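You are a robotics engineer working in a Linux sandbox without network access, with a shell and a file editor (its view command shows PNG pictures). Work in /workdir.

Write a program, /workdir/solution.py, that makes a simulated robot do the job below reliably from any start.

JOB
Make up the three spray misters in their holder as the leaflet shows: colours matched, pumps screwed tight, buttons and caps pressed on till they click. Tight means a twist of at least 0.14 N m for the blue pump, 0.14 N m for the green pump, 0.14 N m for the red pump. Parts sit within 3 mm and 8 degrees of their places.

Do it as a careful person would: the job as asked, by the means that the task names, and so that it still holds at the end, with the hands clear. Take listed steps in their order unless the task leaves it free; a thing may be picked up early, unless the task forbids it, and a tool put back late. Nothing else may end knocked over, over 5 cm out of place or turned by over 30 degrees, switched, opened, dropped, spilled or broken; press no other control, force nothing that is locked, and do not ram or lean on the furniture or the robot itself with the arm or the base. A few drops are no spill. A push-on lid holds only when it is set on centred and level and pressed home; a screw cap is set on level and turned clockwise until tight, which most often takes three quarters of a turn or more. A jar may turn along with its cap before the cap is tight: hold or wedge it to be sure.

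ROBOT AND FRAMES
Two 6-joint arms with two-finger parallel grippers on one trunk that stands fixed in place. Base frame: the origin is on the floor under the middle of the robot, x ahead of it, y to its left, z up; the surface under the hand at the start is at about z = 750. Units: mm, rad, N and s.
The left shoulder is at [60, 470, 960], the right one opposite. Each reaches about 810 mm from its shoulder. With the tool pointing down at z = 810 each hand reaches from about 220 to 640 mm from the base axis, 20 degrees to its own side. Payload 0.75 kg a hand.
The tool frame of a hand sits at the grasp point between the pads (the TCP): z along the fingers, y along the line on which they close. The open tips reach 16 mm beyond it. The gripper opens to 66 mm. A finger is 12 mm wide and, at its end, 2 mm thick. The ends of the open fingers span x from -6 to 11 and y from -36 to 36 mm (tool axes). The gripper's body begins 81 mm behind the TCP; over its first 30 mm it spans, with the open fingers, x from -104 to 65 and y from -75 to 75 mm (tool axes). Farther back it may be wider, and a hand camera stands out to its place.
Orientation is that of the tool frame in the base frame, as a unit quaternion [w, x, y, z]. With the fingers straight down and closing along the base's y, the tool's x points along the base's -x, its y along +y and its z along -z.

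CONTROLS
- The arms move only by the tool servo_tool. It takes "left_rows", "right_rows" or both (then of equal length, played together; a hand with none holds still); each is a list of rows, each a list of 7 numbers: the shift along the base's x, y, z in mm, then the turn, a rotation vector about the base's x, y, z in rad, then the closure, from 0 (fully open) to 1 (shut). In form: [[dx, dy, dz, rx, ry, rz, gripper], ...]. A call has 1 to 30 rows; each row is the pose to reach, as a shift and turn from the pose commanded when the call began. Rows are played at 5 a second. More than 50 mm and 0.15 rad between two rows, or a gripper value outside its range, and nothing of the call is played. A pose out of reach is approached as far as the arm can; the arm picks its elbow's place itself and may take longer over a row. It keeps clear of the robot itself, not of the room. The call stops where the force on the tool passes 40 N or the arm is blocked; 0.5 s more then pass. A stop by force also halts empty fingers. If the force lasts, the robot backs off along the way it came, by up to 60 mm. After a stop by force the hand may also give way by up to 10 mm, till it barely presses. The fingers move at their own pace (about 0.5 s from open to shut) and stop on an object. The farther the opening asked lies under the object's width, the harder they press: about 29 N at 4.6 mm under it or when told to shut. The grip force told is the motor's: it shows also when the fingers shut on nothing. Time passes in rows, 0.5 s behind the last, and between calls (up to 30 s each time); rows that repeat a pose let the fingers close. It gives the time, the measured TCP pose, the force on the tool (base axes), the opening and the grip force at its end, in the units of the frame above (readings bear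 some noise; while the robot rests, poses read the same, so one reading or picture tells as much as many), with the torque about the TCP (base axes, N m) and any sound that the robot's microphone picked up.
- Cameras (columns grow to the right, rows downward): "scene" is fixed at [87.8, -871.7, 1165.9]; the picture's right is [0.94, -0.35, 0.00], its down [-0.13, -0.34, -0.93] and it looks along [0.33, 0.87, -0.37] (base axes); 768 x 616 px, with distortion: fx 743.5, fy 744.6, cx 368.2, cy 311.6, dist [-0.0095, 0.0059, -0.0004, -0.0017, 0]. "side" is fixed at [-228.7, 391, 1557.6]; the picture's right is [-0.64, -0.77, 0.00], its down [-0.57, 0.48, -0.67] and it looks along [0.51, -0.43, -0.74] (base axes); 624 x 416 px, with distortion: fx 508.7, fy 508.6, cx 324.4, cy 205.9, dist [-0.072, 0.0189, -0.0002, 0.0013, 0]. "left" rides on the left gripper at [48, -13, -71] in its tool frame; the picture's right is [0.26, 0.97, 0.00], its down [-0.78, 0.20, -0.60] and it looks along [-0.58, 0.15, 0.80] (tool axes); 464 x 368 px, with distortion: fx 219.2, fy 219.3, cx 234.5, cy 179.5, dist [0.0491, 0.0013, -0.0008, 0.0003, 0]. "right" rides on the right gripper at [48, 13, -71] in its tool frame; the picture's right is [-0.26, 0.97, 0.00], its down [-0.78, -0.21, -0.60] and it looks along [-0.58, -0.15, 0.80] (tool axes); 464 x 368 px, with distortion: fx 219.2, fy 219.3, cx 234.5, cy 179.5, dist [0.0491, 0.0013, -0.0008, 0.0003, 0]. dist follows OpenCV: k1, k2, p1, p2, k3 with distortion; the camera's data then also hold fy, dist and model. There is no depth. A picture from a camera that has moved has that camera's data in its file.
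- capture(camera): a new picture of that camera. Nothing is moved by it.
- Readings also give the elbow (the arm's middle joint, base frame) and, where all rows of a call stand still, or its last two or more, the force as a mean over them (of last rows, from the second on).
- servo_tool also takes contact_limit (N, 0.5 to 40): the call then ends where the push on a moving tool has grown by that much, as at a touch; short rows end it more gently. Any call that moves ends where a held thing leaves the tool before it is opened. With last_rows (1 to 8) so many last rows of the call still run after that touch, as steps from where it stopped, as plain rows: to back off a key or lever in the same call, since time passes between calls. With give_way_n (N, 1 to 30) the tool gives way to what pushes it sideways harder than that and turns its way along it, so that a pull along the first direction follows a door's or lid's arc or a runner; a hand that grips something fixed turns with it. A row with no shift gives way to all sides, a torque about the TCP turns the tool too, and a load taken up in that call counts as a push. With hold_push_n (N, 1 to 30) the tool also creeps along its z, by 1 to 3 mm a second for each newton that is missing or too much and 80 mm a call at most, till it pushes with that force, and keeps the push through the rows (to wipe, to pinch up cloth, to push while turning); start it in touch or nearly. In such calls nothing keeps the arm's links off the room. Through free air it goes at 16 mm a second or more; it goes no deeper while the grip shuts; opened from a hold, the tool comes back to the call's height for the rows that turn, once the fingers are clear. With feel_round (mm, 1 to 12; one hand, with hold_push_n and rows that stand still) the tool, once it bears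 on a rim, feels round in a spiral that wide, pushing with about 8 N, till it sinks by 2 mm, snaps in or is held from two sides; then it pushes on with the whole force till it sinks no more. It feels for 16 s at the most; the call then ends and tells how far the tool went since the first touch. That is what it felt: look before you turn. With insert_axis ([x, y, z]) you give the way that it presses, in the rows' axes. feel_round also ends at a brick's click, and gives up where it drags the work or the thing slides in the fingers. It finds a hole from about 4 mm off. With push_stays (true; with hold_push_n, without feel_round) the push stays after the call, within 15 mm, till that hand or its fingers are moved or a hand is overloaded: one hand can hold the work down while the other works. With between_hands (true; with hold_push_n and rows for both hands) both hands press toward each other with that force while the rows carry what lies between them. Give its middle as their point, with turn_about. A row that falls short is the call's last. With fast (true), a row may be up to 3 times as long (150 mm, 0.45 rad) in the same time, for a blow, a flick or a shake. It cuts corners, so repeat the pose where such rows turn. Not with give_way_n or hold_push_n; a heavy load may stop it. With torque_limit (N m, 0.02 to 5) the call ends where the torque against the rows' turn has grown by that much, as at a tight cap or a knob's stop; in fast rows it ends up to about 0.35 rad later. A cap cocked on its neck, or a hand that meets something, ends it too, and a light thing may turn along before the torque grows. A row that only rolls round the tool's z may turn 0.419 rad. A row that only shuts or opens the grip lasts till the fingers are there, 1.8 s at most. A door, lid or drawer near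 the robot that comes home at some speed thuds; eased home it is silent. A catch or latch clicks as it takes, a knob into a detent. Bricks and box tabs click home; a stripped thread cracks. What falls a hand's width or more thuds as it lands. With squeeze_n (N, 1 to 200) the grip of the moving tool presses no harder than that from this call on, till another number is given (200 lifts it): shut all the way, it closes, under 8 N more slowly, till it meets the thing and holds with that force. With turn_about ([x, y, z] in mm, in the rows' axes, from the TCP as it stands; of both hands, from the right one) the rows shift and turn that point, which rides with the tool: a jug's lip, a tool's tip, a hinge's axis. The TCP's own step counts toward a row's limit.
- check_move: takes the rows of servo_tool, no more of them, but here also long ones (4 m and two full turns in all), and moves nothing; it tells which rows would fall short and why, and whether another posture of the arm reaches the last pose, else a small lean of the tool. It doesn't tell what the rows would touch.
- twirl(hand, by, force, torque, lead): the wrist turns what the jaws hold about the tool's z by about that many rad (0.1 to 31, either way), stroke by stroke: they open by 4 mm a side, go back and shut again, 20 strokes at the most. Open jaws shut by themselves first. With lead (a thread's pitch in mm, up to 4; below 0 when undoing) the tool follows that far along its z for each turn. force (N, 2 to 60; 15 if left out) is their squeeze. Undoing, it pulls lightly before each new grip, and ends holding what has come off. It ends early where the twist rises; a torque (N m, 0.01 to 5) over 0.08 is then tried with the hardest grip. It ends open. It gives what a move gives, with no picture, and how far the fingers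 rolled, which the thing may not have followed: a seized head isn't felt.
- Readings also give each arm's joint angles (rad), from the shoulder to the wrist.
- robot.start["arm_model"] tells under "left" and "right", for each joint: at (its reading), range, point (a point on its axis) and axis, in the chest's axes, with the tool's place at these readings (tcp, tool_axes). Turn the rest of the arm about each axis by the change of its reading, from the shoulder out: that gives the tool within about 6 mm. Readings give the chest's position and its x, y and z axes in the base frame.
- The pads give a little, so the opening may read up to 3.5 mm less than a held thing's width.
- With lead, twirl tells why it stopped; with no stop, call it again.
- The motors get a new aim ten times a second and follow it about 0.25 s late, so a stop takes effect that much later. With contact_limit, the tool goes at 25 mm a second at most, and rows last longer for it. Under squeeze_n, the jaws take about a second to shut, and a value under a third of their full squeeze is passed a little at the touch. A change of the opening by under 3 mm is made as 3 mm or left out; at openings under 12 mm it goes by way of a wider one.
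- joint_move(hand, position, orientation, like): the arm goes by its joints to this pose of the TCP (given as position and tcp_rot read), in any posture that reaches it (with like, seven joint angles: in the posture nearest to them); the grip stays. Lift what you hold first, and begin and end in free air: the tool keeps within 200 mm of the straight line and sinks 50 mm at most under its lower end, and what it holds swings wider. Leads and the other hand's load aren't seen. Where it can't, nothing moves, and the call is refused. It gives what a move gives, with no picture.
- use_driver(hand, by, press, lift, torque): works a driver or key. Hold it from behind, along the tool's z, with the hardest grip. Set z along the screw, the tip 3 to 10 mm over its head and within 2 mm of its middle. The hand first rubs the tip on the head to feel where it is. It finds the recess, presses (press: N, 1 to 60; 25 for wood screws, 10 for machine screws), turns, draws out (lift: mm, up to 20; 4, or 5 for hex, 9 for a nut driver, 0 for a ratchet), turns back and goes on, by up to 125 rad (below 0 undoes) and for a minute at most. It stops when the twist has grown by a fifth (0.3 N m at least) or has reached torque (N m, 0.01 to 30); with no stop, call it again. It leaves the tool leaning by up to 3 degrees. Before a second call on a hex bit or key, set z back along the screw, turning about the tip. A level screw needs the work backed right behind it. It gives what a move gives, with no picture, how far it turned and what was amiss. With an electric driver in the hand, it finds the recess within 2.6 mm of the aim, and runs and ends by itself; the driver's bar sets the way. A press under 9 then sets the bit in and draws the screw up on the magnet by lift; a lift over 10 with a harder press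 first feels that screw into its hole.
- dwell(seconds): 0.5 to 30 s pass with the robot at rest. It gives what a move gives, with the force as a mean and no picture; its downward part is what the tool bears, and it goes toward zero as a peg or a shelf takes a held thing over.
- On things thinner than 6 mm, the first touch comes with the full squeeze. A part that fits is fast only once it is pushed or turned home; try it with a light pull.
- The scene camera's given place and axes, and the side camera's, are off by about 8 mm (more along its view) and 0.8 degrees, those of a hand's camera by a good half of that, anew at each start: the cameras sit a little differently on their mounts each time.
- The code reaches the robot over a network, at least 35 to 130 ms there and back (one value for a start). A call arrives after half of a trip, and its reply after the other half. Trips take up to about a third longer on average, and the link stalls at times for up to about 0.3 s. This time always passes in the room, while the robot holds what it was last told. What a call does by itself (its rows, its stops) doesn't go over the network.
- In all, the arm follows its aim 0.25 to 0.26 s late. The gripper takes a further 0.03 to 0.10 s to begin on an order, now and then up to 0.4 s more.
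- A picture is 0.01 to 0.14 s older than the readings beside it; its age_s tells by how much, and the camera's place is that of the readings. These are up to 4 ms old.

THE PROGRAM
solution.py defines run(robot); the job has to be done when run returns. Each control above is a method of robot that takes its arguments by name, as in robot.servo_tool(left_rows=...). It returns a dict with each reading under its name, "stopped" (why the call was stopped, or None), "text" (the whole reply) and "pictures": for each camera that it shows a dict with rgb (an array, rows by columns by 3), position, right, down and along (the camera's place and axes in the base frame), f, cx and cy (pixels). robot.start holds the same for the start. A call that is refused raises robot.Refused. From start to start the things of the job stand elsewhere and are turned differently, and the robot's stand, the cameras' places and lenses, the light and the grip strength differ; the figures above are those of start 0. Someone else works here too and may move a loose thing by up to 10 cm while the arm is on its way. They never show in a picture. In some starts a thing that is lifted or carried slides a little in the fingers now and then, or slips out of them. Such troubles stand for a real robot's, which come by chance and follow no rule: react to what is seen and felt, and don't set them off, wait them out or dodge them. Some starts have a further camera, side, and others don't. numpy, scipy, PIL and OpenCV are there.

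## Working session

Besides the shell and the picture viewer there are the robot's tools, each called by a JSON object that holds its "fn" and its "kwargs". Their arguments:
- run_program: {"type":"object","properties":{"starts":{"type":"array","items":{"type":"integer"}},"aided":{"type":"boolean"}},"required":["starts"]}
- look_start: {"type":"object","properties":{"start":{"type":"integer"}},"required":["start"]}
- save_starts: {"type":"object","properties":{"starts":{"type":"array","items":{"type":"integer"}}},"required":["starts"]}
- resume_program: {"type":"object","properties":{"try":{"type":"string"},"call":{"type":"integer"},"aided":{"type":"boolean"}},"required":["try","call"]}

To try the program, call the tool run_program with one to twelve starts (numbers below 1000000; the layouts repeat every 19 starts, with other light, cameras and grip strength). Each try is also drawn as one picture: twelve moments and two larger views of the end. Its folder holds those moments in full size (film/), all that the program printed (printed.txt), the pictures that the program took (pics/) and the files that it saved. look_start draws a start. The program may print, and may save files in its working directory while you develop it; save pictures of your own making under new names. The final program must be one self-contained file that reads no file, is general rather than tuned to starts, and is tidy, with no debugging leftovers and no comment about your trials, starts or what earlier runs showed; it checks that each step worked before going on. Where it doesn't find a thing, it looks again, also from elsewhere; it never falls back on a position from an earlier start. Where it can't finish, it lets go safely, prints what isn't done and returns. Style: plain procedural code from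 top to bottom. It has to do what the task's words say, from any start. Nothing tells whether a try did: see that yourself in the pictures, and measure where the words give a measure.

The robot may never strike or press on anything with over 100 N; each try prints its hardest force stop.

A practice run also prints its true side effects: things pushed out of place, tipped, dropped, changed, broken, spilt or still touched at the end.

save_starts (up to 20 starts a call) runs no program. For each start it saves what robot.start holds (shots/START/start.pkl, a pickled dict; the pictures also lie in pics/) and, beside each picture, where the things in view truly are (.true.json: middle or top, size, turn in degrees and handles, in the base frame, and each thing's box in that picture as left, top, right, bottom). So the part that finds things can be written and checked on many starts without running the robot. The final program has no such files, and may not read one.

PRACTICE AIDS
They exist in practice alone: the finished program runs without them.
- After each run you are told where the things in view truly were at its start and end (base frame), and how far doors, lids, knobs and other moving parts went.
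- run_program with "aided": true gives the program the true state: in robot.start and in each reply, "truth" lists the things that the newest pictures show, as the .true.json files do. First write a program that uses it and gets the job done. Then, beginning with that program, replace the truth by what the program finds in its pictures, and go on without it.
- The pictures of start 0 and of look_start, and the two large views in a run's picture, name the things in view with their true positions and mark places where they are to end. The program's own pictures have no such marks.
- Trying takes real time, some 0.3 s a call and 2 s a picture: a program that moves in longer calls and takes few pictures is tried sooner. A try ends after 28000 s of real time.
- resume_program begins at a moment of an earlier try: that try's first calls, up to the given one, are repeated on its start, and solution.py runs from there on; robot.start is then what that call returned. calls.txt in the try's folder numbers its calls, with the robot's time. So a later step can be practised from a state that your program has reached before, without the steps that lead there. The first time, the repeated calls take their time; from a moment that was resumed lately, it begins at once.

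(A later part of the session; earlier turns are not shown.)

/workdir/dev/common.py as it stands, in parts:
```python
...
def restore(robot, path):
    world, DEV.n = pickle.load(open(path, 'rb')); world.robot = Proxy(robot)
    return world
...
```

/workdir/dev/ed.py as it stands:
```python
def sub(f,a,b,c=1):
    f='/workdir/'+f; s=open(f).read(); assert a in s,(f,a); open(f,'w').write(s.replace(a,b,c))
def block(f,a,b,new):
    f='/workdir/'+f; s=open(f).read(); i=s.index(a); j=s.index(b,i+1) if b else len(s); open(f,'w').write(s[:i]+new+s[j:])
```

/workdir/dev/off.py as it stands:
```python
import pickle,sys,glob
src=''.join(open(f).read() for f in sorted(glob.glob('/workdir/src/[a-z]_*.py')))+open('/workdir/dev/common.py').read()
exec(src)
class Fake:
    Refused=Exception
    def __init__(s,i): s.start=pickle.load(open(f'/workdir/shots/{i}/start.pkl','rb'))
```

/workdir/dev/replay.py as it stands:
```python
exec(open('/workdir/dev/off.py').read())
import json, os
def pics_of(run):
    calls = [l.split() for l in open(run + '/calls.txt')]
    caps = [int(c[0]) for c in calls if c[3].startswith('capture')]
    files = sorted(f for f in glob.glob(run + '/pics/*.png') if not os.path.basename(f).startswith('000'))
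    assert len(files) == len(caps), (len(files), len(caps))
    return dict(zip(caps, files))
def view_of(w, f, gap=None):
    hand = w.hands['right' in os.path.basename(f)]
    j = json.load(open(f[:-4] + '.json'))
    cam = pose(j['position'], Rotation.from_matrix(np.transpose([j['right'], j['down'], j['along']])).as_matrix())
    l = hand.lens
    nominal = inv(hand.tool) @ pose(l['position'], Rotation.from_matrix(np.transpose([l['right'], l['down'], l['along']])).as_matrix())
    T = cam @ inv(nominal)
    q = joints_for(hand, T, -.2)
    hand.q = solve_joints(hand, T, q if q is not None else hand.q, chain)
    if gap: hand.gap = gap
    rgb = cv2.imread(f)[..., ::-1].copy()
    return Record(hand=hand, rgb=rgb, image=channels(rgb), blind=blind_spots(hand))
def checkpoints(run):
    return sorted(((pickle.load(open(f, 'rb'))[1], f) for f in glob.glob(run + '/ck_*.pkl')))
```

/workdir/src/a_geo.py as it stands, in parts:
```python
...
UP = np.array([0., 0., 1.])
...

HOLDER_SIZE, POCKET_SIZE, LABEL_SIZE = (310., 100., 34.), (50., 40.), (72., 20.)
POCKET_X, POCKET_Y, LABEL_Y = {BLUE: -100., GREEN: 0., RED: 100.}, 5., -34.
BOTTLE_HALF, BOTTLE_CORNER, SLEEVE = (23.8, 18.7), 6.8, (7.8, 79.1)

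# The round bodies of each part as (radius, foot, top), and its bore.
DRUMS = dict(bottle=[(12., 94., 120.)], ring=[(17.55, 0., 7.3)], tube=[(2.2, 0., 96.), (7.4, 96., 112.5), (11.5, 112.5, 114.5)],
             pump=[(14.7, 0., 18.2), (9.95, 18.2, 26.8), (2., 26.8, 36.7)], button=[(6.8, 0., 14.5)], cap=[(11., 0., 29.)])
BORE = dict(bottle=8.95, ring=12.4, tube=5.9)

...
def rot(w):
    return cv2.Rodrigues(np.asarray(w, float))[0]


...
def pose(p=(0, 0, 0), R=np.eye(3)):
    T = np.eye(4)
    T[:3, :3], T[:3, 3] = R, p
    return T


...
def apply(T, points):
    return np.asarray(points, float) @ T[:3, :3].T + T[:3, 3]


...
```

```bash
cd /workdir; python - <<'EOF'
exec(open('dev/ed.py').read())
f='src/a_geo.py'
sub(f,"(310., 100., 34.), (50., 40.), (72., 20.)","(310., 100., 34.), (51., 41., ), (72., 20.)".replace(", )",")"))
sub(f,"(23.8, 18.7), 6.8, (7.8, 79.1)","(24.1, 19.1), 6.8, (7.8, 78.2)")
sub(f,"ring=[(17.55, 0., 7.3)]","ring=[(17.7, 0., 7.3)]")
sub(f,"pump=[(14.7, 0., 18.2), (9.95, 18.2, 26.8), (2., 26.8, 36.7)]","pump=[(15., 0., 18.2), (10.1, 18.2, 26.8), (2., 26.8, 36.7)]")
sub(f,"BORE = dict(bottle=8.95, ring=12.4, tube=5.9)","BORE = dict(bottle=9.15, ring=12.6, tube=6.15)")
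EOF
export OMP_NUM_THREADS=1; for s in 13 10 8; do python dev/t_bias.py runs/015_start$s | awk '{split($NF,a,"="); if (a[2]>15 || NR==1) print}'; done
```

```text
runs/015_start13
  bottle r9.2 z120.0         +0.02 +-0.07 n=35
  holder label               +0.07 +-0.01 n=1478
  holder pocket              -0.13 +-0.02 n=763
  holder rim                 +0.10 +-0.03 n=943
  pump r10.1 z26.8           +0.10 +-0.05 n=85
  pump r15.0 z18.2           +0.23 +-0.03 n=162
  pump r2.0 z36.7            +0.14 +-0.06 n=43
  pump side r15              +0.22 +-0.04 n=63
  pump side r2               -0.00 +-0.02 n=83
  ring r12.6 z7.3            -0.04 +-0.08 n=24
  ring r17.7 z0.0            +0.12 +-0.04 n=189
  ring r17.7 z7.3            +0.09 +-0.03 n=139
  ring side r18              +0.09 +-0.04 n=73
  sleeve side                +0.15 +-0.04 n=435
  sleeve top                 +0.22 +-0.28 n=352
  tube r11.5 z114.5          +0.11 +-0.06 n=70
  tube r6.2 z114.5           -0.07 +-0.06 n=49
runs/015_start10
  bottle r12.0 z120.0        -0.15 +-0.11 n=19
  bottle r9.2 z120.0         -0.08 +-0.10 n=24
  holder label               +0.10 +-0.01 n=2176
  holder pocket              -0.12 +-0.02 n=817
  holder rim                 +0.02 +-0.02 n=1237
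  pump r10.1 z26.8           -0.11 +-0.04 n=118
  pump r15.0 z18.2           -0.06 +-0.03 n=183
  pump r2.0 z36.7            +0.07 +-0.06 n=48
  pump side r15              +0.11 +-0.04 n=58
  pump side r2               +0.01 +-0.02 n=89
  ring r12.6 z0.0            -0.48 +-0.12 n=22
  ring r12.6 z7.3            -0.33 +-0.06 n=60
  ring r17.7 z0.0            +0.13 +-0.04 n=207
  ring r17.7 z7.3            +0.08 +-0.03 n=182
  ring side r18              +0.10 +-0.04 n=74
  sleeve side                +0.18 +-0.04 n=452
  sleeve top                 +0.13 +-0.23 n=326
  tube r11.5 z114.5          -0.15 +-0.06 n=64
  tube r6.2 z114.5           -0.27 +-0.06 n=53
runs/015_start8
  bottle r12.0 z120.0        -0.11 +-0.08 n=30
  bottle r9.2 z120.0         -0.05 +-0.03 n=141
  holder label               +0.10 +-0.02 n=441
  holder pocket              -0.04 +-0.03 n=286
  holder rim                 +0.11 +-0.04 n=270
  ring r12.6 z7.3            +0.18 +-0.06 n=39
  ring r17.7 z0.0            -0.16 +-0.06 n=54
  ring r17.7 z7.3            +0.11 +-0.06 n=46
  ring side r18              -0.01 +-0.07 n=20
  sleeve side                +0.00 +-0.07 n=132
  sleeve top                 +0.33 +-0.26 n=83
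  tube r11.5 z114.5          +0.08 +-0.08 n=30
  tube r6.2 z114.5           -0.05 +-0.05 n=42
```

```bash
cd /workdir; python - <<'EOF'
exec(open('dev/ed.py').read())
f='src/a_geo.py'
sub(f,"(51., 41.), (72., 20.)","(51.2, 41.2), (72.2, 20.2)")
sub(f,"(24.1, 19.1), 6.8, (7.8, 78.2)","(24.2, 19.2), 6.8, (7.8, 78.3)")
sub(f,"ring=[(17.7, 0., 7.3)]","ring=[(17.75, 0., 7.3)]")
sub(f,"tube=6.15","tube=6.25")
EOF
cat > dev/t_lay.py <<'EOF'
exec(open('/workdir/dev/off.py').read())
import json
for i in range(19):
    th={}
    for f in glob.glob(f'/workdir/shots/{i}/pics/*.true.json'):
        for t in json.load(open(f))['things']: th.setdefault(t['name'],[]).append(t)
    h=th['bottle holder'][0]; T=pose(h['centre'],rot(np.radians(h['yaw'])*UP))
    P=apply(T,[(x,5,0) for x in (-100,0,100)])[:,:2]
    L=np.linalg.norm(P-[60,470],axis=1); R=np.linalg.norm(P-[60,-470],axis=1)
    far=lambda ks,s:max(np.linalg.norm(np.array(t['centre'][:2])-s) for k,v in th.items() if any(x in k for x in ks) and 'holder' not in k for t in v)
    mid=lambda k0:np.mean([t['centre'][:2] for k,v in th.items() if k.endswith(k0) for t in v],0).round()
    print(i,h['centre'][:2],h['yaw'],'L',L.round(),'R',R.round(),'need',np.minimum(L,R).max().round(),'| botL',round(far(['bottle'],[60,470])),'tubR',round(far(['tube'],[60,-470])),mid('bottle'),mid('pump'))
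EOF
python dev/t_lay.py; cat dev/t_drag.py
```

```text
0 [334.0, -25.0] -71.0 L [469. 567. 665.] R [595. 526. 470.] need 526.0 | botL 432 tubR 415 [422. 302.] [ 384. -358.]
1 [434.0, 24.0] 102.0 L [670. 580. 493.] R [555. 616. 686.] need 580.0 | botL 445 tubR 478 [456. 358.] [ 432. -318.]
2 [419.0, -28.0] 124.0 L [714. 614. 514.] R [544. 565. 602.] need 565.0 | botL 487 tubR 467 [475. 288.] [ 437. -358.]
3 [486.0, -103.0] 35.0 L [713. 709. 719.] R [464. 563. 662.] need 662.0 | botL 581 tubR 563 [561. 263.] [ 544. -378.]
4 [382.0, -30.0] 150.0 L [687. 597. 511.] R [560. 540. 539.] need 560.0 | botL 483 tubR 469 [446. 260.] [ 426. -328.]
5 [336.0, -64.0] -128.0 L [572. 606. 653.] R [590. 491. 391.] need 572.0 | botL 468 tubR 383 [426. 252.] [ 380. -440.]
6 [396.0, -73.0] -102.0 L [574. 642. 717.] R [612. 522. 437.] need 574.0 | botL 506 tubR 434 [476. 252.] [ 422. -426.]
7 [454.0, -107.0] -84.0 L [615. 701. 790.] R [604. 540. 487.] need 604.0 | botL 578 tubR 479 [527. 202.] [ 474. -447.]
8 [489.0, 45.0] -8.0 L [524. 601. 684.] R [628. 675. 732.] need 684.0 | botL 518 tubR 593 [546. 374.] [ 534. -259.]
9 [343.0, -5.0] -131.0 L [535. 558. 596.] R [642. 544. 445.] need 544.0 | botL 413 tubR 437 [417. 343.] [ 374. -294.]
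10 [295.0, -125.0] -81.0 L [544. 641. 739.] R [498. 421. 355.] need 498.0 | botL 466 tubR 345 [355. 185.] [ 342. -488.]
11 [369.0, -67.0] -96.0 L [545. 623. 706.] R [598. 510. 429.] need 545.0 | botL 470 tubR 391 [416. 237.] [ 380. -438.]
12 [457.0, -7.0] 72.0 L [675. 616. 569.] R [517. 608. 702.] need 608.0 | botL 522 tubR 521 [519. 303.] [ 482. -330.]
13 [474.0, 96.0] -105.0 L [525. 562. 614.] R [797. 703. 611.] need 611.0 | botL 492 tubR 551 [534. 411.] [ 472. -236.]
14 [409.0, -101.0] -101.0 L [603. 673. 749.] R [597. 511. 430.] need 597.0 | botL 521 tubR 427 [447. 196.] [ 424. -456.]
15 [407.0, 94.0] 131.0 L [612. 512. 412.] R [635. 657. 694.] need 612.0 | botL 432 tubR 518 [461. 392.] [ 432. -236.]
16 [345.0, -39.0] -142.0 L [582. 588. 611.] R [611. 515. 421.] need 582.0 | botL 447 tubR 390 [402. 255.] [ 378. -398.]
17 [379.0, 28.0] -100.0 L [485. 549. 622.] R [686. 593. 503.] need 549.0 | botL 385 tubR 434 [409. 372.] [ 379. -313.]
18 [360.0, 7.0] -127.0 L [531. 556. 598.] R [663. 563. 463.] need 556.0 | botL 412 tubR 442 [419. 339.] [ 382. -300.]
exec(open('/workdir/dev/off.py').read())
DEV.log=sys.stdout
ims=[]
for d in sys.argv[1:]:
    w=restore(Fake(0),f'/workdir/runs/{d}/ck_survey.pkl'); t=time.time()
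    p=plan_drag(w); room,edge=free_table(w); print(d,'plan',p is not None,round(time.time()-t,1))
    sh=np.sort(np.nan_to_num(w.shades,nan=-1.),0);c=(sh>=0).sum(0);sh=np.take_along_axis(sh,(len(sh)-1-c//3)[None],0)[0]
    im=cv2.merge([np.clip(sh,0,255).astype('uint8')]*3); im[...,2][room==0]=140
    im=cv2.resize(im,None,fx=3,fy=3,interpolation=cv2.INTER_NEAREST)
    for T,col in [(place_of(w.holder),(255,0,0))]+([(p[3][-1],(0,200,0))] if p else []):
        P=apply(T,[[-155,-50,0],[155,-50,0],[155,50,0],[-155,50,0]])
        cv2.polylines(im,[(((P[:,:2]-GRID[0,0,:2])/5+.5)*3)[:,::-1].round().astype('int32')],True,col,1)
        pk=apply(T,[[x,5,0] for x in(-100,0,100)]); print('  ',[np.linalg.norm(pk[:,:2]-h.shoulder[:2],axis=1).round().tolist() for h in w.hands])
    ims.append(np.ascontiguousarray(im[::-1,::-1])); cv2.putText(ims[-1],d,(5,15),0,.5,(0,255,255))
while len(ims)%3: ims.append(ims[0]*0)
cv2.imwrite('/workdir/v/a.png',np.vstack([np.hstack(ims[i:i+3]) for i in range(0,len(ims),3)]))
```

```bash
cd /workdir; cat > dev/t_map.py <<'EOF'
exec(open('/workdir/dev/off.py').read())
ims=[]
for d in sys.argv[1:]:
    w=restore(Fake(0),f'/workdir/runs/{d}/ck_survey.pkl')
    sh=np.sort(np.nan_to_num(w.shades,nan=-1.),0);c=(sh>=0).sum(0)
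    for k in (c//3, c*2//3):
        s=np.take_along_axis(sh,(len(sh)-1-k)[None],0)[0]
        im=cv2.applyColorMap(np.clip((s-60)*1.6,0,255).astype('uint8'),cv2.COLORMAP_JET)
        im=cv2.resize(im,None,fx=3,fy=3,interpolation=cv2.INTER_NEAREST)
        ims.append(np.ascontiguousarray(im[::-1,::-1]))
cv2.imwrite('/workdir/v/a.png',np.vstack([np.hstack(ims[i:i+2]) for i in range(0,len(ims),2)]))
EOF
python dev/t_map.py 015_start8 015_start13 015_start10
```

```text
(no output)
```

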